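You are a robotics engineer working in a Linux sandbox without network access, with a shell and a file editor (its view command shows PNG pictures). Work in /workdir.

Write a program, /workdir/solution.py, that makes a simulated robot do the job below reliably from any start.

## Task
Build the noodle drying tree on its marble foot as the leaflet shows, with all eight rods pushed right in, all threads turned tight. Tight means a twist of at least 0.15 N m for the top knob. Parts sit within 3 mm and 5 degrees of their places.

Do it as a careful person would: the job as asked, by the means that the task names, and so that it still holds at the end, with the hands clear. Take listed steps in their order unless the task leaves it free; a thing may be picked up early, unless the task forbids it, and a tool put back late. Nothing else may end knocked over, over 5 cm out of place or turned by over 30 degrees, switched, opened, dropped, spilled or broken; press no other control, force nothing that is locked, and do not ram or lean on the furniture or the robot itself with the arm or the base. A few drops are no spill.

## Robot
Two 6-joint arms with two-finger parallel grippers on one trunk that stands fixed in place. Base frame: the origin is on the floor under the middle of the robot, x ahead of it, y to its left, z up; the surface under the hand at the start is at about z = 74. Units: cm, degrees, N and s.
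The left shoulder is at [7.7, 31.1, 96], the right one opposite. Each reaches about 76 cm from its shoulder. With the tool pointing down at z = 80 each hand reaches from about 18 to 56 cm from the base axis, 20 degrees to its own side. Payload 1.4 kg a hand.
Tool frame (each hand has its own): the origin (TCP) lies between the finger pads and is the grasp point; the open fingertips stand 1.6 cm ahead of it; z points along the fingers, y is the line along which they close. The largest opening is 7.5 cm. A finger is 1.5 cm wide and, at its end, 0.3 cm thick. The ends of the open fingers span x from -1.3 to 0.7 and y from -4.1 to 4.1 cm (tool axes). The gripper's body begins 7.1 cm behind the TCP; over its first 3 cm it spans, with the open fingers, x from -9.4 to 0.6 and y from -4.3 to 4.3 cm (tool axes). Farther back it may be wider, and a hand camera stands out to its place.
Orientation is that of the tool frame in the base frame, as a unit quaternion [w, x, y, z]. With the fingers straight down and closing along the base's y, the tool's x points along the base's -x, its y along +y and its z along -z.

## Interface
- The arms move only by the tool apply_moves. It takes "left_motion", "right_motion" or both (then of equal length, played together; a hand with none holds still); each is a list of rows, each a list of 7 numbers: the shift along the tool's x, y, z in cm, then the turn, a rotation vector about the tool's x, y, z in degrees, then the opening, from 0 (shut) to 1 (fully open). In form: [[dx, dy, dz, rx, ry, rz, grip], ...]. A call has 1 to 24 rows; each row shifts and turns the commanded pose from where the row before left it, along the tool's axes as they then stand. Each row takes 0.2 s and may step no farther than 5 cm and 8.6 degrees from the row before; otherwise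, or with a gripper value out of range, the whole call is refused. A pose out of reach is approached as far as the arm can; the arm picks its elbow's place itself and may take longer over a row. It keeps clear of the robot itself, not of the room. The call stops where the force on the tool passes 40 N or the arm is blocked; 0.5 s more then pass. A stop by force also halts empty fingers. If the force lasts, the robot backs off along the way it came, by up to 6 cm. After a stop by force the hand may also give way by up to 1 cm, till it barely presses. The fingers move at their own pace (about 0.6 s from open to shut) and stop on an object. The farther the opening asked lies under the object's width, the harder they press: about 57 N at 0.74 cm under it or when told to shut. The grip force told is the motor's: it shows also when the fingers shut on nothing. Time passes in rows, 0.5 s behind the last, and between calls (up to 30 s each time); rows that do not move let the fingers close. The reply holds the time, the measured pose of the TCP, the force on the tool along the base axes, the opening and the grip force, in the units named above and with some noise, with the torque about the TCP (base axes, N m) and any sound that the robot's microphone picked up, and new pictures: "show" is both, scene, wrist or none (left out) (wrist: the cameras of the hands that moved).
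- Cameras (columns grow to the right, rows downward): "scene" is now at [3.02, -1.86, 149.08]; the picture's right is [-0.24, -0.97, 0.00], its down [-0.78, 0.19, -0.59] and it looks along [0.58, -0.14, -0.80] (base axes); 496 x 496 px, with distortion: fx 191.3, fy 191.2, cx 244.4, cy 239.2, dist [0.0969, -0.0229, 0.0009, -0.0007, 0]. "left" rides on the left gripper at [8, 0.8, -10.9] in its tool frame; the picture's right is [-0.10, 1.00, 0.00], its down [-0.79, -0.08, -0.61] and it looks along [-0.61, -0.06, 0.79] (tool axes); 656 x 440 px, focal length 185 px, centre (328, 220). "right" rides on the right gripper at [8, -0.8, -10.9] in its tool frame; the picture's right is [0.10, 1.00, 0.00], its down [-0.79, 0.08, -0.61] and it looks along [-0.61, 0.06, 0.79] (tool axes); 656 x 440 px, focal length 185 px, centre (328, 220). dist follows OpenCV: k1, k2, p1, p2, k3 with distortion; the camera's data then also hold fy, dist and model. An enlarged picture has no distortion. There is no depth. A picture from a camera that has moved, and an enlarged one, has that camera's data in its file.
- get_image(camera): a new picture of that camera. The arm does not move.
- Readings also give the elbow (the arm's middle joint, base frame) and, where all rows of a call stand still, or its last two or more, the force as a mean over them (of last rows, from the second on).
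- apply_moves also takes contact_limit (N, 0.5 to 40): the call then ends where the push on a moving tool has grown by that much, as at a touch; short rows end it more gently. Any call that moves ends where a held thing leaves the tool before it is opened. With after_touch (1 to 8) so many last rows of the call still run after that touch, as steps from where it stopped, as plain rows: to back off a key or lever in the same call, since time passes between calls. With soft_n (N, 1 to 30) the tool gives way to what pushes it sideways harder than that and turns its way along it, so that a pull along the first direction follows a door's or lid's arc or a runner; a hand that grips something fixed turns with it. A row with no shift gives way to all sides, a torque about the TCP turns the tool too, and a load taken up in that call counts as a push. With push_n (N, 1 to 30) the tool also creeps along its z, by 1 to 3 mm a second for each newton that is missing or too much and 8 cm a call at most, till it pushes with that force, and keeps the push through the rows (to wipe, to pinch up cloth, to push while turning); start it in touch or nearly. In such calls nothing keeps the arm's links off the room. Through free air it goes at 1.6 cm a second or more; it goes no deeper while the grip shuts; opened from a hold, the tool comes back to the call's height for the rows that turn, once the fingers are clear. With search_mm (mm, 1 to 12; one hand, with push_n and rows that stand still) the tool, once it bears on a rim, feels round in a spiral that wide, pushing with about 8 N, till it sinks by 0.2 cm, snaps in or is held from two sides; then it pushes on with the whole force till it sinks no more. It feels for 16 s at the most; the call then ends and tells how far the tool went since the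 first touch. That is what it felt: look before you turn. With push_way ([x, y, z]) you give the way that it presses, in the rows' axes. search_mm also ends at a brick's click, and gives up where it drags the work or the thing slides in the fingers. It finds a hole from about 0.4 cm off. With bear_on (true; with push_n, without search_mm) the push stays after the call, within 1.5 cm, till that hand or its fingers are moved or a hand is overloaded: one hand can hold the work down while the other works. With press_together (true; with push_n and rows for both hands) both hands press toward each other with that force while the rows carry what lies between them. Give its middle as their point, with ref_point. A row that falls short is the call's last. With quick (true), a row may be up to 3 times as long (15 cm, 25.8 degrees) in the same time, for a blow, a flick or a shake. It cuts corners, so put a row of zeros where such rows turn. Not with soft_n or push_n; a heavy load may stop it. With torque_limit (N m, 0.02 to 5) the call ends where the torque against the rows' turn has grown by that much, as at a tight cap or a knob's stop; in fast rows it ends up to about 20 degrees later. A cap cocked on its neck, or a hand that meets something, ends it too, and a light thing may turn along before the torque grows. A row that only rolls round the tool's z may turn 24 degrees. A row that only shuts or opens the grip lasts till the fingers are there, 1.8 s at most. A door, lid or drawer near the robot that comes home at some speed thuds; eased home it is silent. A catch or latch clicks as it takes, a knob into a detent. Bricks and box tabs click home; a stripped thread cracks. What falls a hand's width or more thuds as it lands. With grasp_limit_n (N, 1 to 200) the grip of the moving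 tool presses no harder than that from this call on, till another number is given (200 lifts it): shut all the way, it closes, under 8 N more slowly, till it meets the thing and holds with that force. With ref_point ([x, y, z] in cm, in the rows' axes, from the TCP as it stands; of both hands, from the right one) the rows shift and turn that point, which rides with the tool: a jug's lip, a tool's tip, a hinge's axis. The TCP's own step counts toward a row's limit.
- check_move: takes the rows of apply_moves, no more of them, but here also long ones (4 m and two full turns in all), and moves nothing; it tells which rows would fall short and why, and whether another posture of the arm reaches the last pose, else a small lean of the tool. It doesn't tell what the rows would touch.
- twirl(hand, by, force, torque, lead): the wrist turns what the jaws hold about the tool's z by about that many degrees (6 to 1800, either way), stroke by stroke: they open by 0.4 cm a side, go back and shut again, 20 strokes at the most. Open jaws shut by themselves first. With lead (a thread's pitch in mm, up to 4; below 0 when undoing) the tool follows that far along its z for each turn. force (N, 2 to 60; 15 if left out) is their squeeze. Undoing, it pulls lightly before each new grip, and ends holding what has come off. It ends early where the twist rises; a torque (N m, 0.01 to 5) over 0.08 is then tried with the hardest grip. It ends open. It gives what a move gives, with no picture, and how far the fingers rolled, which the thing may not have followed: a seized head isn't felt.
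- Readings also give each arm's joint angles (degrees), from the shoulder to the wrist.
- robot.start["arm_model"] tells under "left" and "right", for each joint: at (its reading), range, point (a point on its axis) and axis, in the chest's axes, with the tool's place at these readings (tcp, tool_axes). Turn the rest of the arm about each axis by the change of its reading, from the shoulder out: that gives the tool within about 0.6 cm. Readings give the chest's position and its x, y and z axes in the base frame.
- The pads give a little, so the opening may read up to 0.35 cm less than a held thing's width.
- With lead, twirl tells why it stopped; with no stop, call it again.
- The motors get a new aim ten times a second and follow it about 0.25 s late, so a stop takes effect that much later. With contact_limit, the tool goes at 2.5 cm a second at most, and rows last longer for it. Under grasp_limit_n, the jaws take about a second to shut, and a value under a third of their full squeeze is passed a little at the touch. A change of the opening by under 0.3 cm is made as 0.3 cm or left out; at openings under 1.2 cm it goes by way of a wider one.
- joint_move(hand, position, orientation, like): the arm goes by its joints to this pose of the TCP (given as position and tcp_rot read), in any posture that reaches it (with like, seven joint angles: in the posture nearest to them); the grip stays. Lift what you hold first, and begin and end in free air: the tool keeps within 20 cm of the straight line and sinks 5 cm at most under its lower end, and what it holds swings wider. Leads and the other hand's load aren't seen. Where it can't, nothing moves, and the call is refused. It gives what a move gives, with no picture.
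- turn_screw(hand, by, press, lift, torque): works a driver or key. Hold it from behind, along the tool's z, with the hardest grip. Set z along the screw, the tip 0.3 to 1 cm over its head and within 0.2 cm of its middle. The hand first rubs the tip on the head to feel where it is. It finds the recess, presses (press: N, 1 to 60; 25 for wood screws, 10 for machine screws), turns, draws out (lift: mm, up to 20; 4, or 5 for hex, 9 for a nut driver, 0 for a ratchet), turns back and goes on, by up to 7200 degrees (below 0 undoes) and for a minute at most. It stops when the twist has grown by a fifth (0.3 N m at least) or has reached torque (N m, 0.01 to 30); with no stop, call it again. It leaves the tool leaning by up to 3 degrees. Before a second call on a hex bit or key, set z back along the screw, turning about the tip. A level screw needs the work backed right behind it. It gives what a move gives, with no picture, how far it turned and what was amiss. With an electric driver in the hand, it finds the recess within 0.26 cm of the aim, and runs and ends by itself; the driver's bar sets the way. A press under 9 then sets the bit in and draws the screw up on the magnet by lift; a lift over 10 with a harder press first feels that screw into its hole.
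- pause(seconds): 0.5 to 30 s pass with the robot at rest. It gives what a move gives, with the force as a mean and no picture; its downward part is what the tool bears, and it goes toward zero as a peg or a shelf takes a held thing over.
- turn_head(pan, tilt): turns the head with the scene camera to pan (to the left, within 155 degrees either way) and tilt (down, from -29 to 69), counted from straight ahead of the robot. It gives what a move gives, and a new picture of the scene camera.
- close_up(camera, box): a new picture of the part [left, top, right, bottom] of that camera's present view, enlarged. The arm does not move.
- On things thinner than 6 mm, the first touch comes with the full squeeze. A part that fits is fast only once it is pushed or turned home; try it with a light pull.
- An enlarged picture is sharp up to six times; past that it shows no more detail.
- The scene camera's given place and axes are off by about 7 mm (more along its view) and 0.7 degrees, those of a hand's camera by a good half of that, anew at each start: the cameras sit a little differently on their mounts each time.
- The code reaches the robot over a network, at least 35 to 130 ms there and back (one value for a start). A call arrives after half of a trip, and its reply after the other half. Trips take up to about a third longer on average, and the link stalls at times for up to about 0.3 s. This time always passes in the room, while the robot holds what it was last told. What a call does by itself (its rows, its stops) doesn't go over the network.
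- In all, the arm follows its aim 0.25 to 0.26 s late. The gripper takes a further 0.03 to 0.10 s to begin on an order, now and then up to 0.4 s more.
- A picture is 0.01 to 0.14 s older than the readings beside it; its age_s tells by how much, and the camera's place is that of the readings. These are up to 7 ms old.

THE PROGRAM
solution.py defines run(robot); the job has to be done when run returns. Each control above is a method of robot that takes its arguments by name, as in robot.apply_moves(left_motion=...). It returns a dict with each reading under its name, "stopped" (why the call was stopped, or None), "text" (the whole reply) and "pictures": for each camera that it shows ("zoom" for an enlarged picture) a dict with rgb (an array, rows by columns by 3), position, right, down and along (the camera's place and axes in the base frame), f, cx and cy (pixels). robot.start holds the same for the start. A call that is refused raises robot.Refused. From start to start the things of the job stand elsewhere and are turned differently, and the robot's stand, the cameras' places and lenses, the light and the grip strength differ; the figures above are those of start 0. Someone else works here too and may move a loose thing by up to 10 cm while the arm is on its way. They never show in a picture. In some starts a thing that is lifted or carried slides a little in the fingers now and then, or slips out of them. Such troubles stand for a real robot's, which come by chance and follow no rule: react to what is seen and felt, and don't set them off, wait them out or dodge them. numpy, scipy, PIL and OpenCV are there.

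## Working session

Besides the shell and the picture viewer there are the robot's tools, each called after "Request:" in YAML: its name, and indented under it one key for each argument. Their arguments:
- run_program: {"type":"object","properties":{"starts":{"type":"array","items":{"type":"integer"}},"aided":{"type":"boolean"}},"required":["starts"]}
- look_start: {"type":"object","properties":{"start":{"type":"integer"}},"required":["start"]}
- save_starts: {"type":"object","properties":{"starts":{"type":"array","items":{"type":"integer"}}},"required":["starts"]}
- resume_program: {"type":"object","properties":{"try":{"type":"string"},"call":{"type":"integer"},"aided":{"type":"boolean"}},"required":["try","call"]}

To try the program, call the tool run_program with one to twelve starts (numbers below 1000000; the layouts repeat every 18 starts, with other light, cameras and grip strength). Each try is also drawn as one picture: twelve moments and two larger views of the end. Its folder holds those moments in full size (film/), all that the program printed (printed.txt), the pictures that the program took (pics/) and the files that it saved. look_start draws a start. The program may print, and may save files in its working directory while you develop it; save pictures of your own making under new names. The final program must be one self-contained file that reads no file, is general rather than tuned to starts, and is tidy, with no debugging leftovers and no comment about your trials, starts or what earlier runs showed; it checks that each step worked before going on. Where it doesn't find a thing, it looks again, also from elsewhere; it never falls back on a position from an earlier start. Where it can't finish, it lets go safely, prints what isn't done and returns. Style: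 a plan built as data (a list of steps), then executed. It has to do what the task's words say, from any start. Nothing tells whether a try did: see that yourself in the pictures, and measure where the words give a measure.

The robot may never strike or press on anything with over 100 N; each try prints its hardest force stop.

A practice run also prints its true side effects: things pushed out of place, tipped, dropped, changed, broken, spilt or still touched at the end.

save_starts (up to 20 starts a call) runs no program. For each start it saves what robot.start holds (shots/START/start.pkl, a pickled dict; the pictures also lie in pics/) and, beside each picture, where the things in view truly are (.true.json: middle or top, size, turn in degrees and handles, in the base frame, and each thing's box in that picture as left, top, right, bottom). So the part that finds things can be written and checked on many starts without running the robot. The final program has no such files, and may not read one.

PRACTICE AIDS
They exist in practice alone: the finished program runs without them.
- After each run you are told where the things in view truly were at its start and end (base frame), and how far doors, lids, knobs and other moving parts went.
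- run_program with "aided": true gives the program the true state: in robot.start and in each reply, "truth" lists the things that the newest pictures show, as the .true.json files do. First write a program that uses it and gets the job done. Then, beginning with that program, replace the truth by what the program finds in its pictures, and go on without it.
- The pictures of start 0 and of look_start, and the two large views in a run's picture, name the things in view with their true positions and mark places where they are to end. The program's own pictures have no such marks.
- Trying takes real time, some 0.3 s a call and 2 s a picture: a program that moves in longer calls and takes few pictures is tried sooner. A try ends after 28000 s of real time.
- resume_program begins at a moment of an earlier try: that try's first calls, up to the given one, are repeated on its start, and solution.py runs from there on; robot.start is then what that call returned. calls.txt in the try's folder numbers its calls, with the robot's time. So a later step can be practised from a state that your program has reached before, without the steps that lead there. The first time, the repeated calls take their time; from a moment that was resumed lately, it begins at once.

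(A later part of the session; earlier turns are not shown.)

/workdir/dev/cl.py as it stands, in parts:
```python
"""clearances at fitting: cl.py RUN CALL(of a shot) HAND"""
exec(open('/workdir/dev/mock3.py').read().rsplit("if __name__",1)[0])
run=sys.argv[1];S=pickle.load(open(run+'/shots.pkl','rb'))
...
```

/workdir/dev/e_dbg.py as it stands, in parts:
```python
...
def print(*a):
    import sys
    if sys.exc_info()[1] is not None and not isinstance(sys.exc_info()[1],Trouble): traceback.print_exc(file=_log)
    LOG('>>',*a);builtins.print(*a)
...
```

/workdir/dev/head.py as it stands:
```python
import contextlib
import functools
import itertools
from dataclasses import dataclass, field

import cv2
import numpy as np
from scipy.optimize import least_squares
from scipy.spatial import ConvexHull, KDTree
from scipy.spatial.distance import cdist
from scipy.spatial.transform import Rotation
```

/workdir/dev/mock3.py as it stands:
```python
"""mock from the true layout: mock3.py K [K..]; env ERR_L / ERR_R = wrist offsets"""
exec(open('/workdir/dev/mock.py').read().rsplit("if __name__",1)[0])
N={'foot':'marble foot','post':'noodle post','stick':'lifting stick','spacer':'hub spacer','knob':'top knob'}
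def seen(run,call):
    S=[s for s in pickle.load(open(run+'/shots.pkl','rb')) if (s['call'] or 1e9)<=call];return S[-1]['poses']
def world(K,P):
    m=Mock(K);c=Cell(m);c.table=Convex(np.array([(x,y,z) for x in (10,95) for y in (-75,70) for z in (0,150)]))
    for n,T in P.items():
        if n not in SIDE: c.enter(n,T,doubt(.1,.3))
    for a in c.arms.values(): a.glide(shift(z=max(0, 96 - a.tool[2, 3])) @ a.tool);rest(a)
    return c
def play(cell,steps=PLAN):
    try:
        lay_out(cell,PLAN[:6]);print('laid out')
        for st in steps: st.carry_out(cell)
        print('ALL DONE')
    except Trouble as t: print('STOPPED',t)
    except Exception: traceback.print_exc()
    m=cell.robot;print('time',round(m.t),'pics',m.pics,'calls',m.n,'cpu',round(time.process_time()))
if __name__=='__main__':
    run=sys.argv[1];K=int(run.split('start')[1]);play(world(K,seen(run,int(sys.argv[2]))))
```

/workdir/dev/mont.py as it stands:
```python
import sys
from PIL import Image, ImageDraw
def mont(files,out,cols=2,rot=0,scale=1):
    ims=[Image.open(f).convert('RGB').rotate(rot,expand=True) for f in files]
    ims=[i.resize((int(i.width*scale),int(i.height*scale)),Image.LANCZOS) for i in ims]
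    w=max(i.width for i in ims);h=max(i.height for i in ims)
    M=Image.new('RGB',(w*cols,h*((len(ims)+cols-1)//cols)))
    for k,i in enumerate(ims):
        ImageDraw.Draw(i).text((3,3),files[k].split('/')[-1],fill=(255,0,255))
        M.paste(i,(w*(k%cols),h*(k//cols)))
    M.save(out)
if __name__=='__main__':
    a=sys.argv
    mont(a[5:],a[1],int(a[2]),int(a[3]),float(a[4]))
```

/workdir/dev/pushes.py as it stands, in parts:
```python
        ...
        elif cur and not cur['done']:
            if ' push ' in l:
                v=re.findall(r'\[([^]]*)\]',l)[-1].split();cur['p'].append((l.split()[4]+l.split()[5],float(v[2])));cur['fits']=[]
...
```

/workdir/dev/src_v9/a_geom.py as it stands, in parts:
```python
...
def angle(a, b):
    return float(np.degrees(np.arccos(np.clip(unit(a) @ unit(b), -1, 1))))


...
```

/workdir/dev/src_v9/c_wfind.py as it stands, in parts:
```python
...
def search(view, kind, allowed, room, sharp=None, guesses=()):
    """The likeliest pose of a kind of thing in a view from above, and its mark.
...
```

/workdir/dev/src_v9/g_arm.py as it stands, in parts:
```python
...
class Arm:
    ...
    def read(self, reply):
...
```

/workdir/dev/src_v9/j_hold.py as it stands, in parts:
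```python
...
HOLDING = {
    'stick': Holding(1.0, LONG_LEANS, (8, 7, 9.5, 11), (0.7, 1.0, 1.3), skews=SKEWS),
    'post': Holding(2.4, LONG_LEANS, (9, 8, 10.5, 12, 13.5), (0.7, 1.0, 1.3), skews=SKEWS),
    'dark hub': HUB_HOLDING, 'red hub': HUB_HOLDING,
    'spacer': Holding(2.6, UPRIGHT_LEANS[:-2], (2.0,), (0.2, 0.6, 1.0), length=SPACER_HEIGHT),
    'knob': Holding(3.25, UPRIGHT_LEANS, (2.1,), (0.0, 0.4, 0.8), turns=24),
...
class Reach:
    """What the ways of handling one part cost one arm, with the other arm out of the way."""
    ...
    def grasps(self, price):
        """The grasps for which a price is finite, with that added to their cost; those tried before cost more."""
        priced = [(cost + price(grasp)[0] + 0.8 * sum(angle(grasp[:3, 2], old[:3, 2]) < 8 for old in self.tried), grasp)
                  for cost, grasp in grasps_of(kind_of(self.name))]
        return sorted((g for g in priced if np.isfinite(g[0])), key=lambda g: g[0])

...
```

```bash
cd /workdir; sed -i "s/if ' push ' in l:/if ' push ' in l and l[0]=='c':/" dev/pushes.py; python3 dev/pushes.py 030 032 036 040; grep -v "^  fit.*\(foot\|board\)" runs/040_start49/dbg.txt | grep -v " push \|lined\|checkpoint" | cut -c1-170 | sed -n 141,180p; cd runs/040_start49; python3 ../../dev/mont.py /tmp/m.png 3 0 0.8 fit_138.jpg fit_139.jpg fit_145.jpg fit_146.jpg fit_144.jpg fit_150.jpg
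```

```text
d 112 first [0.24 0.24 0.26 0.26 0.27 0.27 0.31 0.31 0.32 0.32 0.32 0.33 0.33 0.34
 0.34 0.34 0.34 0.34 0.34 0.35 0.35 0.35 0.35 0.35 0.36 0.36 0.37 0.37
 0.37 0.37 0.37 0.37 0.38 0.38 0.39 0.4  0.4  0.41 0.41 0.41 0.41 0.42
 0.42 0.42 0.43 0.43 0.43 0.43 0.43 0.43 0.44 0.44 0.44 0.45 0.45 0.45
 0.45 0.46 0.46 0.46 0.46 0.47 0.47 0.47 0.47 0.47 0.47 0.48 0.48 0.48
 0.49 0.49 0.49 0.49 0.49 0.49 0.49 0.5  0.5  0.5  0.51 0.51 0.51 0.52
 0.52 0.52 0.54 0.55 0.55 0.56 0.56 0.57 0.57 0.57 0.58 0.59 0.6  0.61
 0.62 0.62 0.62 0.63 0.67 0.72 0.74 1.09 1.15 1.3  1.35 1.38 1.4  1.4 ] 
last [-1.07 -1.04 -1.02 -1.02 -1.01 -1.   -1.   -0.99 -0.98 -0.98 -0.98 -0.98
 -0.98 -0.97 -0.97 -0.97 -0.96 -0.96 -0.96 -0.95 -0.95 -0.95 -0.94 -0.94
 -0.93 -0.93 -0.93 -0.93 -0.92 -0.92 -0.92 -0.92 -0.92 -0.92 -0.92 -0.92
 -0.91 -0.91 -0.91 -0.9  -0.9  -0.9  -0.9  -0.9  -0.9  -0.89 -0.89 -0.89
 -0.89 -0.89 -0.89 -0.89 -0.89 -0.89 -0.88 -0.88 -0.88 -0.87 -0.87 -0.87
 -0.87 -0.87 -0.87 -0.87 -0.87 -0.87 -0.87 -0.87 -0.87 -0.87 -0.86 -0.86
 -0.86 -0.86 -0.86 -0.86 -0.86 -0.85 -0.85 -0.85 -0.85 -0.85 -0.84 -0.84
 -0.84 -0.84 -0.84 -0.84 -0.84 -0.83 -0.82 -0.82 -0.82 -0.81 -0.81 -0.81
 -0.8  -0.79 -0.79 -0.78 -0.78 -0.78 -0.78 -0.77 -0.76 -0.75 -0.74 -0.73
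 -0.73 -0.69 -0.42 -0.19]
   032_start28 c378 90 L:0.16 0.5n9:0.38 1.0n4:-0.38 1.0n4:-0.71 1.0n4:-0.78 2.5n4:-0.86 chk -0.0 [(0.92, 126), (0.0, 0)]
   036_start24 c473 75 L:0.07 0.5n9:0.33 1.0n4:-0.45 1.0n4:-0.73 1.0n4:-0.83 2.5n4:-0.91 chk 0.14 [(0.93, 132), (0.52, 91)]
   036_start39 c502 -60 L:0.09 0.5n9:1.30 0.8n13:1.39 1.5n13:1.26 L:0.10 0.5n9:0.54 1.0n4:-0.16 1.0n4:-0.72 1.0n4:-0.87 2.5n4:-0.97 chk 0.11 [(0.87, 150), (0.87, 121)]
   036_start41 c490 75 L:0.02 0.5n9:1.15 0.8n13:0.56 1.0n4:0.02 1.0n4:-0.04 2.5n4:-0.19 chk 0.3 [(0.81, 132), (0.85, 134)]
   036_start41 c540 -60 L:0.05 0.5n9:1.40 0.8n13:1.39 1.5n13:1.32 L:0.12 0.5n9:0.39 1.0n4:-0.16 1.0n4:-0.29 2.5n4:-0.42 chk 0.13 [(0.77, 151), (0.88, 132)]
   040_start36 c393 118 L:0.13 0.5n9:1.35 0.8n13:1.31 1.5n13:1.22 L:0.14 0.5n9:0.43 1.0n4:-0.34 1.0n4:-0.81 1.0n4:-0.86 2.5n4:-1.04 chk -0.02 [(0.87, 107), (0.9, 129)]
   040_start36 c465 75 L:0.15 0.5n9:1.38 0.8n13:1.30 1.5n13:1.27 L:0.17 0.5n9:0.50 1.0n4:-0.12 1.0n4:-0.50 1.0n4:-0.62 2.5n4:-0.81 chk 0.2 [(0.88, 134), (0.8, 48)]
   040_start44 c416 105 L:0.09 0.5n9:1.40 0.8n13:0.68 1.0n4:-0.19 1.0n4:-0.61 1.0n4:-0.74 2.5n4:-0.87 chk 0.09 [(0.69, 119), (0.86, 152)]
   040_start44 c450 105 L:0.06 0.5n9:1.09 0.8n13:0.38 1.0n4:-0.48 1.0n4:-0.82 1.0n4:-0.86 2.5n4:-0.95 chk 0.07 [(0.87, 122), (0.91, 123)]
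   040_start45 c492 60 L:0.09 0.5n9:0.40 1.0n4:-0.33 1.0n4:-0.72 1.0n4:-0.79 2.5n4:-0.87 chk 0.38 [(0.93, 136), (0.9, 148)]
   040_start46 c424 90 L:0.13 0.5n9:0.35 1.0n4:-0.31 1.0n4:-0.63 1.0n4:-0.68 2.5n4:-0.82 chk -0.04 [(0.89, 126), (0.0, 0)]
r 107 first [-0.1  -0.1  -0.08 -0.06 -0.06 -0.05 -0.04 -0.03 -0.03 -0.03 -0.02 -0.02
 -0.02 -0.02 -0.02 -0.01 -0.01 -0.01 -0.01 -0.01 -0.   -0.   -0.   -0.
  0.01  0.03  0.03  0.03  0.04  0.05  0.05  0.05  0.06  0.06  0.06  0.06
  0.07  0.07  0.07  0.07  0.07  0.08  0.08  0.08  0.09  0.09  0.09  0.09
  0.09  0.1   0.1   0.11  0.11  0.11  0.12  0.12  0.12  0.12  0.12  0.12
  0.13  0.13  0.13  0.13  0.13  0.14  0.14  0.14  0.14  0.14  0.14  0.15
  0.15  0.15  0.15  0.16  0.16  0.17  0.17  0.17  0.18  0.19  0.19  0.19
  0.19  0.2   0.2   0.21  0.21  0.22  0.22  0.22  0.22  0.23  0.25  0.25
  0.26  0.28  0.3   0.37  0.44  0.44  0.45  0.49  0.57  0.57  0.64] 
last [-1.78 -1.64 -1.61 -1.6  -1.6  -1.59 -1.59 -1.57 -1.57 -1.56 -1.56 -1.56
 -1.56 -1.56 -1.54 -1.54 -1.54 -1.53 -1.53 -1.53 -1.53 -1.53 -1.53 -1.52
 -1.52 -1.52 -1.52 -1.52 -1.51 -1.51 -1.51 -1.51 -1.5  -1.5  -1.5  -1.5
 -1.49 -1.49 -1.49 -1.49 -1.48 -1.48 -1.48 -1.48 -1.48 -1.47 -1.47 -1.47
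 -1.47 -1.46 -1.46 -1.46 -1.46 -1.46 -1.46 -1.46 -1.45 -1.45 -1.45 -1.45
 -1.44 -1.44 -1.44 -1.44 -1.44 -1.43 -1.43 -1.43 -1.43 -1.43 -1.43 -1.42
 -1.42 -1.42 -1.42 -1.42 -1.41 -1.41 -1.41 -1.41 -1.41 -1.41 -1.41 -1.4
 -1.38 -1.38 -1.37 -1.37 -1.36 -1.36 -1.36 -1.36 -1.34 -1.34 -1.34 -1.3
 -1.3  -1.28 -1.27 -1.27 -1.26 -1.24 -1.21 -0.83 -0.57  0.19  0.2 ]
   032_start28 c532 75 L:0.12 0.5n9:0.49 1.0n4:0.27 2.5n4:-0.69 1.0n4:-0.95 1.0n4:-1.08 2.5n4:-1.21 chk 0.4 [(0.89, 134), (0.89, 138)]
   032_start30 c549 118 L:0.09 0.5n9:0.64 0.8n13:0.57 1.0n4:0.47 2.5n4:0.30 L:0.11 0.5n9:-0.13 1.0n4:-0.97 1.0n4:-1.40 2.5n4:-1.78 chk 0.14 [(0.44, 14), (0.82, 121)]
   036_start24 c534 130 L:0.13 0.5n9:0.17 1.0n4:-0.28 1.0n4:-0.41 2.5n4:-0.57 chk 0.7 [(0.81, 25), (0.84, 116)]
   036_start32 c531 130 L:0.20 0.5n9:0.21 1.0n4:-0.53 1.0n4:-1.11 2.5n4:-1.48 chk 0.13 [(0.48, 56), (0.88, 117)]
   036_start33 c534 118 L:0.07 0.5n9:0.06 1.0n4:-0.71 1.0n4:-1.15 2.5n4:-1.50 chk 0.39 [(0.88, 82), (0.93, 114)]
   036_start34 c547 118 L:0.14 0.5n9:0.30 1.0n4:-0.22 1.0n4:-0.51 1.0n4:-0.65 2.5n4:-0.83 chk 0.87 [(0.57, 65), (0.92, 143)]
   036_start35 c547 75 L:0.16 0.5n9:0.45 1.0n4:-0.20 1.0n4:-0.95 1.0n4:-1.26 2.5n4:-1.54 chk 0.14 [(0.89, 136), (0.96, 113)]
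   036_start39 c545 118 L:0.18 0.5n9:0.57 0.8n13:0.49 1.0n4:0.43 2.5n4:0.31 L:0.02 0.5n9:0.45 1.0n4:0.24 2.5n4:-0.76 1.0n4:-1.12 2.5n4:-1.41 chk 0.12 [(0.86, 99), (0.92, 136)]
   036_start40 c541 118 L:0.19 0.5n9:0.37 1.0n4:-0.19 1.0n4:-0.72 1.0n4:-1.13 2.5n4:-1.42 chk 0.14 [(0.94, 95), (0.91, 136)]
   036_start41 c706 -75 L:0.10 0.5n9:0.44 1.0n4:0.31 2.5n4:-0.83 1.0n4:-1.19 2.5n4:-1.46 chk 0.12 [(0.84, 150), (0.87, 135)]
   036_start47 c537 105 L:0.16 0.5n9:0.07 1.0n4:-0.77 1.0n4:-1.25 2.5n4:-1.59 chk 1.18 [(0.57, 91), (0.74, 126)]
   040_start36 c579 75 L:0.08 0.5n9:0.15 1.0n4:-0.22 1.0n4:-0.48 1.0n4:-0.92 1.0n4:-1.16 2.5n4:-1.46 chk 0.48 [(0.9, 135), (0.74, 106)]
   040_start37 c552 105 L:0.24 0.5n9:0.57 1.0n4:0.48 2.5n4:0.21 1.0n4:0.24 2.5n4:0.19 chk -0.06 [(0.59, 123), (0.25, 123)]
   040_start44 c548 130 L:0.12 0.5n9:0.44 1.0n4:0.36 2.5n4:0.20 chk None [(0.15, 60), (0.13, 126), (0.12, 70), (0.14, 127)]
   040_start45 c568 75 L:0.17 0.5n9:-0.06 1.0n4:-0.89 1.0n4:-1.29 2.5n4:-1.60 chk 0.27 [(0.87, 135), (0.82, 110)]
>> Trouble: the spacer is not where it was.
 search148 c289 scene spacer mark 0.95 [19.63  2.7  75.85] tilt 1
  fit149 c289 scene spacer sup 0.89 n 223 d [-0.01 -0.    0.07  0.04 -0.08 -0.07]
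 search151 c292 left  spacer mark 0.87 [19.7   2.73 76.04] tilt 1
  fit152 c292 left  spacer sup 0.82 n 348 d [-0.   -0.    0.    0.    0.03  0.01]
TAKE c292 cpu170 spacer right cost 0.41 [0. 0. 3.] skew 0 lean 0
  fit153 c297 right spacer sup 0.43 n 55 d [ 0.23 -0.01  0.28  0.26 -0.   -0.48]
  fit154 c298 right spacer sup 0.34 n 70 d [ 0.47  1.72  0.02  0.19  0.04 -0.96]
>> Trouble: the spacer is not where it was.
 search155 c320 scene spacer mark 0.96 [19.63  2.7  75.85] tilt 1
  fit156 c320 scene spacer sup 0.89 n 223 d [-0.01 -0.    0.07  0.04 -0.08 -0.05]
 search158 c323 left  spacer mark 0.88 [19.69  2.72 76.01] tilt 1
  fit159 c323 left  spacer sup 0.84 n 348 d [ 0.   -0.    0.01  0.01  0.07  0.14]
TAKE c323 cpu188 spacer left cost 0.41 [0. 0. 3.] skew 0 lean 0
  fit160 c325 left  spacer sup 0.74 n 33 d [ 0.19  0.02  0.25  0.63 -0.   -1.01]
  fit161 c327 left  spacer sup 0.00 n 0 d [0. 0. 0. 0. 0. 0.]
  fit162 c328 left  spacer sup 0.00 n 0 d [0. 0. 0. 0. 0. 0.]
>> Trouble: the spacer is not where it was.
 search163 c350 scene spacer mark 0.96 [19.63  2.7  75.84] tilt 1
  fit164 c350 scene spacer sup 0.89 n 224 d [-0.01 -0.    0.07  0.04 -0.1  -0.05]
 search166 c353 left  spacer mark 0.87 [19.68  2.69 75.97] tilt 1
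  fit167 c353 left  spacer sup 0.83 n 348 d [ 0.01 -0.    0.02  0.    0.08 -0.11]
TAKE c353 cpu206 spacer right cost 0.43 [0. 0. 3.] skew 0 lean 0
  fit168 c358 right spacer sup 0.36 n 68 d [ 0.42 -0.05  0.54  0.4   0.01 -0.62]
  fit169 c359 right spacer sup 0.34 n 70 d [ 0.71  1.48  0.08  0.06  0.02 -1.34]
>> Trouble: the spacer is not where it was.
>> Stopped: the spacer is not where it was.
>> Not done: slide the spacer onto the post.
>> Not done: slide the red hub onto the post.
>> Not done: screw the knob on tight.
>> Not done: make sure that all eight rods are right in.
```

View /tmp/m.png

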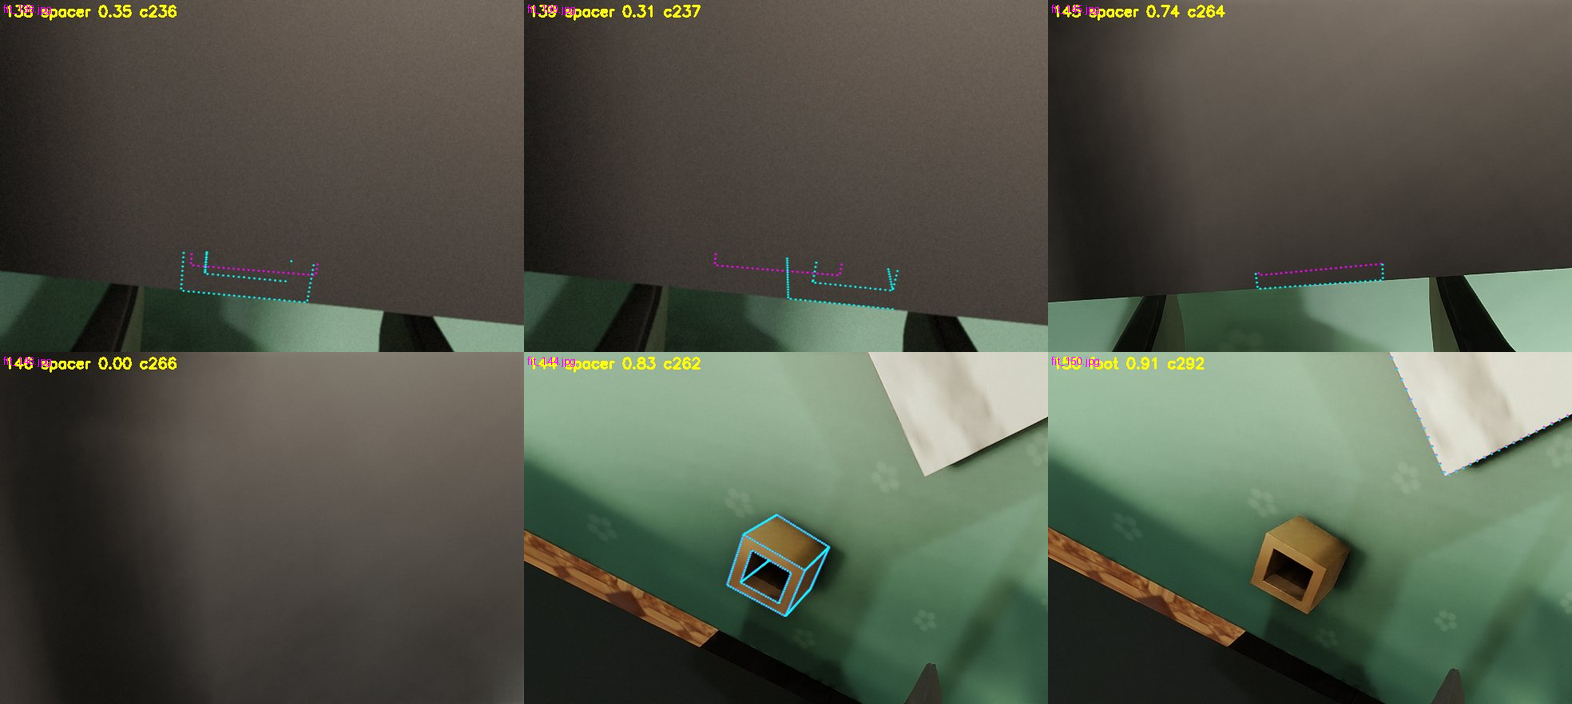

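```bash
cd /workdir/runs; python3 ../dev/mont.py /tmp/m.png 3 0 0.8 040_start44/fit_218.jpg 040_start44/fit_220.jpg 040_start44/fit_224.jpg 040_start37/fit_232.jpg 040_start37/fit_234.jpg 040_start37/fit_236.jpg; cat ../src/b_shape.py | sed -n 1,60p
```

```text
# ---------------------------------------------------------------- shapes

class Convex:
    """The convex hull of some points, as planes."""

    def __init__(self, points):
        self.points = np.asarray(points, float)
        planes = np.unique(ConvexHull(self.points).equations.round(6), axis=0)
        self.normals, self.offsets = planes[:, :3], planes[:, 3]
        self.low, self.high = self.points.min(axis=0), self.points.max(axis=0)

    def hides(self, points, eye, grow):
        """Which of the points it hides from the eye, when grown by so much."""
        start = points @ self.normals.T + self.offsets - grow
        rate = (eye - points) @ self.normals.T
        cross = -start / np.where(np.abs(rate) < 1e-9, 1e-9, rate)
        enter = np.where(rate < 0, cross, 0).max(axis=1)
        leave = np.where(rate >= 0, cross, 1).min(axis=1)
        return np.maximum(enter, 0) < np.minimum(leave, 1)

    def distance(self, points):
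        return (points @ self.normals.T + self.offsets).max(axis=-1)


def square(side, centre=(0, 0), degrees=0.0):
    corners = [level(degrees + 45 + 90 * k)[:2] * side / np.sqrt(2) for k in range(4)]
    return np.array(corners) + centre


def circle(radius, count=16):
    return np.array([level(360 * k / count)[:2] * radius for k in range(count)])


def at_height(outline, z):
    return np.column_stack([outline, np.full(len(outline), float(z))])


def block(xs, ys, zs):
    return Convex(list(itertools.product(xs, ys, zs)))


class Shape:
    """A rigid thing as the cameras see it: points on its edges, round flanks, solid pieces."""

    def __init__(self, spacing=0.15, bare=False):
        self.spacing, self.bare = spacing, bare
        self.edges, self.creased = np.zeros((0, 4, 3)), np.zeros(0, bool)
        self.flanks = np.zeros((0, 3))
        self.solids, self.core, self.slabs = [], None, []

    def add(self, rows, sharp=True):
        """Take in edge points as rows of point, tangent and the normals of the two faces."""
        self.edges = np.concatenate([self.edges, rows])
        self.creased = np.r_[self.creased, [sharp and row[2] @ row[3] < 0.85 for row in rows]]
        return self

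    def edge(self, a, b, face, other_face):
        count = max(2, int(norm(b - a) / self.spacing))
        self.add([[a + (b - a) * (k + 0.5) / count, unit(b - a), unit(face), unit(other_face)]
                  for k in range(count)])
```

View /tmp/m.png

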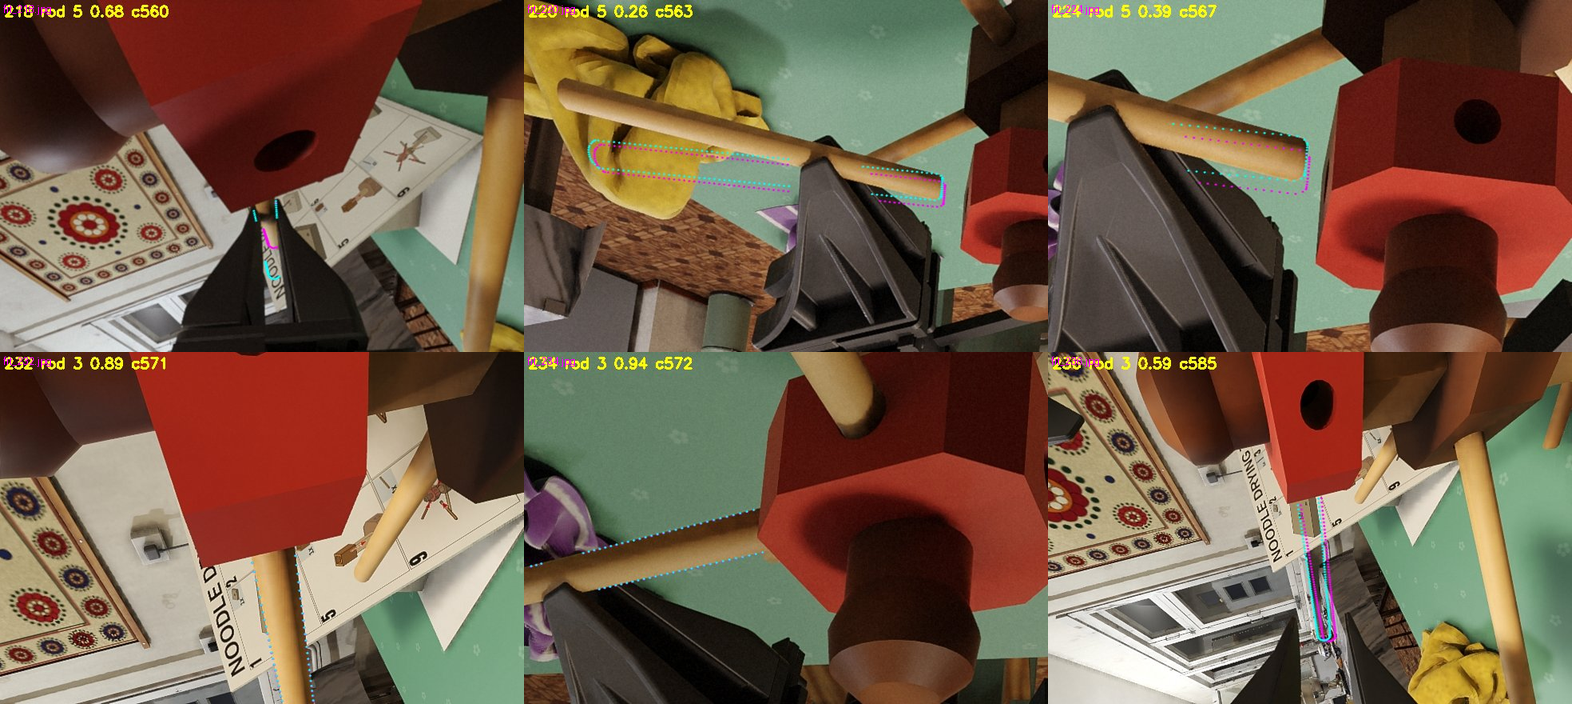

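```bash
cd /workdir; cat > dev/chk.py <<'EOF'
import glob,re,sys,numpy as np,collections
S=collections.defaultdict(list);H=collections.defaultdict(list)
for f in sorted(sum((glob.glob(f'/workdir/runs/{p}_start*/dbg.txt') for p in sys.argv[1:]),[])):
    fits=[];name=None
    for l in open(f):
        if l.startswith('  fit'):
            m=re.search(r'(left|right|scene) +(.*) sup ([\d.]+) n (\d+)',l);fits.append((m[2],float(m[3]),int(m[4]),m[1]))
        elif ' taken ' in l or ' push ' in l or l.startswith('stroke'): fits=[]
        elif l.startswith('TAKE'): name=re.search(r'cpu\d+ (.*) (left|right) cost',l)[1];hand=l.split(' cost')[0].split()[-1]
        elif ' lined ' in l:
            v=[x for x in fits if x[0]==name and x[3]!=hand];H[name.rstrip(' 0123456789')].append((v[0][1],v[-1][1]))
        elif 'CHECK' in l:
            n=re.search(r'CHECK (.*) (left|right) p',l)[1];v=[x[1] for x in fits if x[0]==n][-2:]
            S[n.rstrip(' 0123456789')].append(max(v));fits=[]
for k,v in S.items(): print(k,len(v),np.sort(v)[:10],'helper first',np.sort([h[0] for h in H[k]])[:8],'close',np.sort([h[1] for h in H[k]])[:8])
EOF
python3 dev/chk.py 030 032 036 040
cat > dev/resc.py <<'EOF'
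exec(open('/workdir/dev/mock3.py').read().rsplit("if __name__",1)[0])
import dataclasses
HOLDING['rod']=dataclasses.replace(HOLDING['rod'],heights=(7.5,5,3,1.5),leans=(90,75,60,45,30,105,120,135,150,-90,-75,-60,-45,-30,-105,-120,-135,-150),depths=(1.25,))
for run,n in (('runs/040_start37','rod 3'),('runs/040_start44','rod 5')):
    K=int(run.split('start')[1]);P=seen(run,10000);c=world(K,P);print(run,P[n][:3,3],P[n][:3,2])
    for a in c.arms.values():
        r=Reach(c,a,n);g=r.grasps(functools.partial(r.taking,P[n]))
        print('  ',a.hand,len(g),[(float(round(x[0],1)),float(x[1][2,3].round(1)),round(angle(x[1][:3,2],-Z)*np.sign(x[1][0,2]))) for x in g[:8]])
EOF
OMP_NUM_THREADS=1 python3 dev/resc.py
```

```text
stick 29 [0.82 0.83 0.83 0.84 0.86 0.87 0.87 0.88 0.89 0.89] helper first [0.48 0.53 0.57 0.58 0.6  0.6  0.6  0.64] close [0.51 0.62 0.65 0.68 0.7  0.72 0.76 0.76]
post 29 [0.77 0.87 0.87 0.87 0.87 0.88 0.88 0.88 0.89 0.89] helper first [0.7  0.7  0.73 0.74 0.74 0.77 0.79 0.79] close [0.62 0.73 0.73 0.74 0.77 0.77 0.78 0.79]
dark hub 29 [0.79 0.82 0.83 0.83 0.84 0.85 0.85 0.86 0.86 0.86] helper first [0.76 0.77 0.79 0.81 0.81 0.81 0.81 0.82] close [0.74 0.75 0.76 0.8  0.81 0.81 0.81 0.81]
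spacer 28 [0.79 0.82 0.83 0.86 0.86 0.86 0.86 0.87 0.88 0.88] helper first [0.59 0.6  0.71 0.75 0.76 0.81 0.82 0.84] close [0.49 0.52 0.68 0.73 0.75 0.78 0.82 0.83]
red hub 28 [0.83 0.85 0.85 0.85 0.86 0.86 0.86 0.87 0.87 0.87] helper first [0.67 0.69 0.73 0.73 0.78 0.8  0.8  0.8 ] close [0.69 0.72 0.74 0.78 0.8  0.81 0.82 0.82]
knob 56 [0.71 0.74 0.76 0.76 0.77 0.78 0.78 0.79 0.79 0.79] helper first [0.74 0.74 0.79 0.79 0.79 0.83 0.84 0.85] close [0.72 0.77 0.8  0.8  0.81 0.82 0.82 0.83]
rod 231 [0.59 0.74 0.78 0.8  0.8  0.81 0.81 0.81 0.82 0.82] helper first [0.   0.   0.26 0.29 0.47 0.64 0.67 0.68] close [0.   0.   0.35 0.39 0.4  0.5  0.62 0.62]
runs/040_start37 [23.992  6.038 75.495] [ 0.993 -0.121  0.003]
   left 1 [(3.2, 1.5, 90)]
   right 9 [(2.3, 7.5, 90), (2.6, 5.0, 90), (3.0, 3.0, 90), (3.2, 7.5, -90), (3.2, 1.5, 90), (3.4, 5.3, 75), (3.9, 5.0, -90), (4.2, 3.3, 75)]
runs/040_start44 [49.451 -0.301 77.677] [ 0.41  -0.912  0.002]
   left 0 []
   right 0 []
```

```bash
cd /workdir; ls; wc -l src/*.py; cat dev/mk.sh; diff -r src dev/src_v9 && echo same
```

```text
__pycache__
dev
layouts.py
pics
runs
shots
solution.py
src
start0
    96 src/a_geom.py
   186 src/b_shape.py
   120 src/c_parts.py
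   230 src/c_view.py
   162 src/c_wfind.py
    76 src/d_kin.py
   163 src/e_belief.py
   179 src/f_plan.py
   184 src/g_arm.py
   168 src/h_cell.py
    51 src/i_watch.py
   149 src/i_xfind.py
   166 src/j_hold.py
   142 src/k_skills.py
   252 src/l_fit.py
   135 src/m_screw.py
   140 src/n_steps.py
  2599 total
#!/bin/bash
# usage: mk.sh main.py  -> solution.py = head + src + main
cd /workdir
( cat dev/head.py; for f in src/*.py; do echo; echo; cat $f; done; echo; cat "$@" ) > solution.py
python3 -m py_compile solution.py
same
```

```bash
cd /workdir; cat dev/head.py; cat src/c_view.py
```

```text
import contextlib
import functools
import itertools
from dataclasses import dataclass, field

import cv2
import numpy as np
from scipy.optimize import least_squares
from scipy.spatial import ConvexHull, KDTree
from scipy.spatial.distance import cdist
from scipy.spatial.transform import Rotation
# ---------------------------------------------------------------- pictures and edge fitting

DIRECTIONS = 12
# Hue and its leeway in degrees, least and most saturation.
COLOURS = {'red': (0, 13, 0.45, 1), 'brown': (19, 13, 0.3, 1), 'wood': (42, 20, 0.1, 1),
           'blue': (212, 22, 0.3, 1), 'green': (128, 45, 0.08, 1), 'pale': (0, 180, 0, 0.33)}
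TABLE_COLOUR = np.array([0.81, 1.0, 0.83])


def direction_of(normals):
    return np.round(np.arctan2(normals[:, 1], normals[:, 0]) / np.pi * DIRECTIONS).astype(int) % DIRECTIONS


class View:
    """A picture, the pose of its camera and the things that may stand in its way."""

    def __init__(self, picture, camera, name=None, gains=1.0):
        self.rgb, self.gains = np.ascontiguousarray(picture['rgb']), gains
        self.f, self.centre = picture['f'], np.array([picture['cx'], picture['cy']]) - 0.5
        self.camera, self.name, self.screens, self.crossed = camera, name, [], set()
        self.size = np.array(self.rgb.shape[1::-1])
        self.bend, self.slopes, self.maps, self.tints = np.eye(4), {}, {}, {}
        self.blanked = np.zeros(self.rgb.shape[:2], bool)

    def project(self, points):
        local = apply(inv(self.camera), points)
        return local[..., :2] / np.maximum(local[..., 2:], 0.5) * self.f + self.centre

    def ray(self, pixel):
        local = np.concatenate([(pixel - self.centre) / self.f, np.ones_like(pixel[..., :1])], -1)
        return unit(local @ self.camera[:3, :3].T)

    def at_level(self, pixel, z):
        ray, eye = self.ray(np.asarray(pixel, float)), self.camera[:3, 3]
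        return eye + ray * (z - eye[2]) / ray[..., 2:]

    def inside(self, pixels, margin=3):
        return np.all((pixels > margin) & (pixels < self.size - 1 - margin), axis=-1)

    def slope(self, blur):
        """The picture's gradients along columns and rows, in lightness and two colour axes."""
        if blur not in self.slopes:
            smooth = cv2.GaussianBlur(self.rgb.astype(np.float32), (0, 0), blur)
            mix = np.array([[0.33, 0.34, 0.33], [0.9, -0.9, 0], [0.4, 0.4, -0.8]], np.float32)
            tones = np.log(smooth + 35) @ mix.T * (100 * blur)
            self.slopes[blur] = [cv2.Sobel(tones, -1, *order, scale=1 / 8)
                                 for order in ((1, 0), (0, 1))]
        return self.slopes[blur]

    def strength(self, pixels, normals, blur, along=(0,)):
        """How clearly an edge with the given normal runs through each pixel (rows of pixels)."""
        nx, ny = normals[..., 0, None], normals[..., 1, None]
        tangents = normals[..., ::-1] * (-1, 1)
        gx = gy = 0
        for step in along:
            at = (pixels + tangents * step).astype(np.float32)
            columns, rows = (cv2.remap(s, at, None, cv2.INTER_LINEAR) for s in self.slope(blur))
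            gx, gy = gx + columns / len(along), gy + rows / len(along)
        across = np.linalg.norm(gx * nx + gy * ny, axis=-1)
        return np.maximum(across - np.linalg.norm(gy * nx - gx * ny, axis=-1), 0)

    def evidence(self, reach):
        """For each direction of normals: how surely a sharp edge runs within reach of each pixel."""
        if reach in self.maps:
            return self.maps[reach]
        if reach:
            disc = cv2.getStructuringElement(cv2.MORPH_ELLIPSE, (2 * reach + 1,) * 2)
            maps = np.array([cv2.blur(cv2.dilate(m, disc), (reach | 1,) * 2) for m in self.evidence(0)])
        else:
            (gx, gy), maps = self.slope(1.0), []
            for k in range(DIRECTIONS):
                nx, ny = map(float, level(180 * k / DIRECTIONS)[:2])
                ys, xs = np.mgrid[-4:5, -4:5]
                line = np.maximum(1 - np.abs(xs * nx + ys * ny), 0) * (np.hypot(xs, ys) < 4.5)
                across, along = (np.sqrt(cv2.transform(cv2.filter2D(g, -1, line / line.sum()) ** 2, np.ones((1, 3))))
                                 for g in (cv2.addWeighted(gx, nx, gy, ny, 0), cv2.addWeighted(gy, nx, gx, -ny, 0)))
                maps.append(cv2.morphologyEx(np.maximum(across - along, 0), cv2.MORPH_TOPHAT, np.ones((7, 7))))
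            maps = np.array(maps) ** 2
            maps /= maps + max(1.3 ** 2, 12 * float(np.percentile(maps[:, ::5, ::5], 80)))
        self.maps[reach] = maps
        return maps

    def blank(self, mask, directions=None):
        """Leave a part of the picture, or its edges of some directions, out of further searches."""
        self.maps = {0: self.evidence(0)}
        for k in range(DIRECTIONS) if directions is None else directions:
            self.maps[0][k % DIRECTIONS][mask] = 0.3
        self.blanked |= mask & (directions is None)

    def tint(self, colour):
        """Where the picture has a colour."""
        if colour not in self.tints:
            balanced = np.minimum(cv2.blur(self.rgb, (3, 3)) * np.float32(self.gains / 255), 1)
            tones = cv2.cvtColor(balanced, cv2.COLOR_RGB2HSV)
            (hue, saturation, _), (middle, width, least, most) = cv2.split(tones), COLOURS[colour]
            mask = (np.abs(wrap(hue - middle)) <= width) & (saturation >= least) & (saturation <= most)
            self.tints[colour] = mask & ~(self.tint('green') & (saturation > 0.15)) if colour == 'pale' else mask
        return self.tints[colour]

    def hidden(self, points):
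        hidden = np.zeros(len(points), bool)
        for screen, place, grow in self.screens:
            hidden |= screen.hides(place, points, self.camera[:3, 3], grow)
        return hidden

    def visible(self, shape, T):
        """The edge points of a shape at T that show in this picture, with their tangents."""
        points, tangents = shape.showing(T, self.camera[:3, 3])
        keep = self.inside(self.project(apply(T, points)))
        keep[keep] = ~self.hidden(apply(T, points[keep]))
        return points[keep], tangents[keep]

    def trace(self, T, points, tangents):
        """Pixels of edge points and the edges' normals there."""
        pixels = self.project(apply(T, points))
        run = unit(self.project(apply(T, points + 0.01 * tangents)) - pixels)
        return pixels, run[:, ::-1] * (1, -1)

    def rates(self, T, points, normals):
        """Pixels that edge points move along their normals for each unit of a nudge of T."""
        world = apply(T, points)
        local = apply(inv(self.camera), world)
        push = np.column_stack([normals, -(normals * local[:, :2]).sum(1) / local[:, 2]])
        push = (push * self.f / local[:, 2:]) @ self.camera[:3, :3].T
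        return np.hstack([push, np.radians(np.cross(world - T[:3, 3], push))])


def nearest_edges(view, pixels, normals, reach):
    """Distance along each normal to the likeliest edge, and a weight for it."""
    span = int(np.ceil(2.5 * reach)) + 1
    steps = np.arange(-span, span + 1.0)
    lines = pixels[:, None] + normals[:, None] * steps[:, None]
    blur = 1.0 if reach < 5 else 1.8
    power = view.strength(lines, normals[:, None], blur, (-2, 0, 2))
    left, mid, right = power[:, :-2], power[:, 1:-1], power[:, 2:]
    peak = (mid > left) & (mid >= right)
    place = steps[1:-1] + 0.5 * (left - right) / np.minimum(left - 2 * mid + right, -1e-6) * peak
    weight = peak * mid ** 2 / (mid ** 2 + 2.0 ** 2)
    liking = weight * mid ** 0.3 * np.exp(-0.5 * (place / reach) ** 2)
    rows, best = np.arange(len(pixels)), liking.argmax(axis=1)
    return place[rows, best], weight[rows, best]


@dataclass
class Fit:
    pose: np.ndarray
    information: np.ndarray
    support: float
    count: int


def refine(views, shape, T, prior, belief, reaches=(8, 5, 3, 2, 1.2, 1.0)):
    """Fit a shape's pose to the edges in the views, starting at T and drawn toward prior."""
    information, support, count = np.zeros((6, 6)), 0.0, 0
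    for reach in reaches:
        rates, gaps, weights = [], [], []
        for view in views:
            points, tangents = view.visible(shape, T)
            if len(points):
                pixels, normals = view.trace(T, points, tangents)
                gap, weight = nearest_edges(view, pixels, normals, reach)
                rates.append(view.rates(T, points, normals))
                gaps.append(gap)
                weights.append(weight)
        if not rates:
            return Fit(T, np.zeros((6, 6)), 0.0, 0)
        rates, gaps, weights = np.vstack(rates), np.concatenate(gaps), np.concatenate(weights)
        step, drift, count = np.zeros(6), offset(T, prior), len(gaps)
        for _ in range(4):
            trust = weights / (1 + ((gaps - rates @ step) / (0.7 * reach)) ** 2) ** 2
            scaled = rates * (trust * min(0.25, 25 / count) / (0.5 * reach) ** 2)[:, None]
            information = scaled.T @ rates
            step = np.linalg.solve(information + belief, scaled.T @ gaps - belief @ drift)
        T = nudged(T, step)
        support = float(np.mean(weights * np.exp(-0.5 * ((gaps - rates @ step) / 1.2) ** 2)))
    return Fit(T, information, support, count)


def spread(count, most):
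    return np.linspace(0, count - 1, min(count, most)).astype(int)


def promising(view, shape, prior, cov, tries):
    """A few poses near a prior at which the picture bears the shape's edges out best."""
    points, tangents = view.visible(shape, prior)
    some = spread(len(points), 120)
    normals = view.trace(prior, points[some], tangents[some])[1]
    rates, arms = view.rates(prior, points[some], normals), points[some] @ prior[:3, :3].T
    metric, belief, rng = rates.T @ rates / len(some), np.linalg.inv(cov), np.random.default_rng(0)
    width = np.sqrt(np.trace(metric @ cov))
    if width < 1.5:
        return [prior]

    def scores(nudges, reach):
        turns = Rotation.from_rotvec(nudges[:, 3:], degrees=True).as_matrix()
        pixels = view.project(arms @ turns.transpose(0, 2, 1) + (prior[:3, 3] + nudges[:, None, :3]))
        columns, rows = np.clip(np.round(pixels).astype(int), 0, view.size - 1).transpose(2, 0, 1)
        found = view.evidence(reach)[direction_of(normals), rows, columns].mean(axis=1)
        return found - 0.003 * ((nudges @ belief) * nudges).sum(axis=1)

    def best_apart(nudges, reach, count):
        nudges, kept = nudges[np.argsort(-scores(nudges, reach))[:1000]], []
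        while len(nudges) and len(kept) < count:
            kept.append(nudges[0])
            nudges = nudges[(((nudges - nudges[0]) @ metric) * (nudges - nudges[0])).sum(axis=1) > reach ** 2]
        return np.array(kept)

    reaches = [reach for reach in (10, 5, 3, 2) if reach < max(width / 1.5, 2.5)]
    nudges = rng.multivariate_normal(np.zeros(6), 1.7 * cov, 4000)
    for wider, reach in zip(reaches, reaches[1:] + [1]):
        kept = best_apart(nudges, wider, 6 * wider)
        near = rng.multivariate_normal(np.zeros(6), np.linalg.inv(2 * belief + 4 * metric / wider ** 2), 100)
        nudges = (kept[:, None] + np.vstack([near, np.zeros(6)])).reshape(-1, 6)
    return [nudged(prior, d) for d in best_apart(nudges, 1, tries)]


def locate(view, shape, prior, cov, tries=3):
    """The best fit of a shape within about three standard deviations of a prior pose."""
    if len(view.visible(shape, prior)[0]) < 8:
        return Fit(prior, np.zeros((6, 6)), 0.0, 0)
    belief = np.linalg.inv(cov)
    fits = [refine([view], shape, T, prior, belief, (3, 2, 1.2, 1.0)) for T in promising(view, shape, prior, cov, tries)]
    return max(fits, key=lambda f: f.support - 0.003 * offset(f.pose, prior) @ belief @ offset(f.pose, prior))


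def unbiased(fit, prior, cov):
    """The fit with the prior's pull taken out, for a filter that holds that prior itself."""
    pull = np.linalg.solve(cov, offset(fit.pose, prior))
    step = np.linalg.solve(fit.information + 0.05 * np.linalg.inv(cov), pull)
    return Fit(nudged(fit.pose, step), fit.information, fit.support, fit.count)
```

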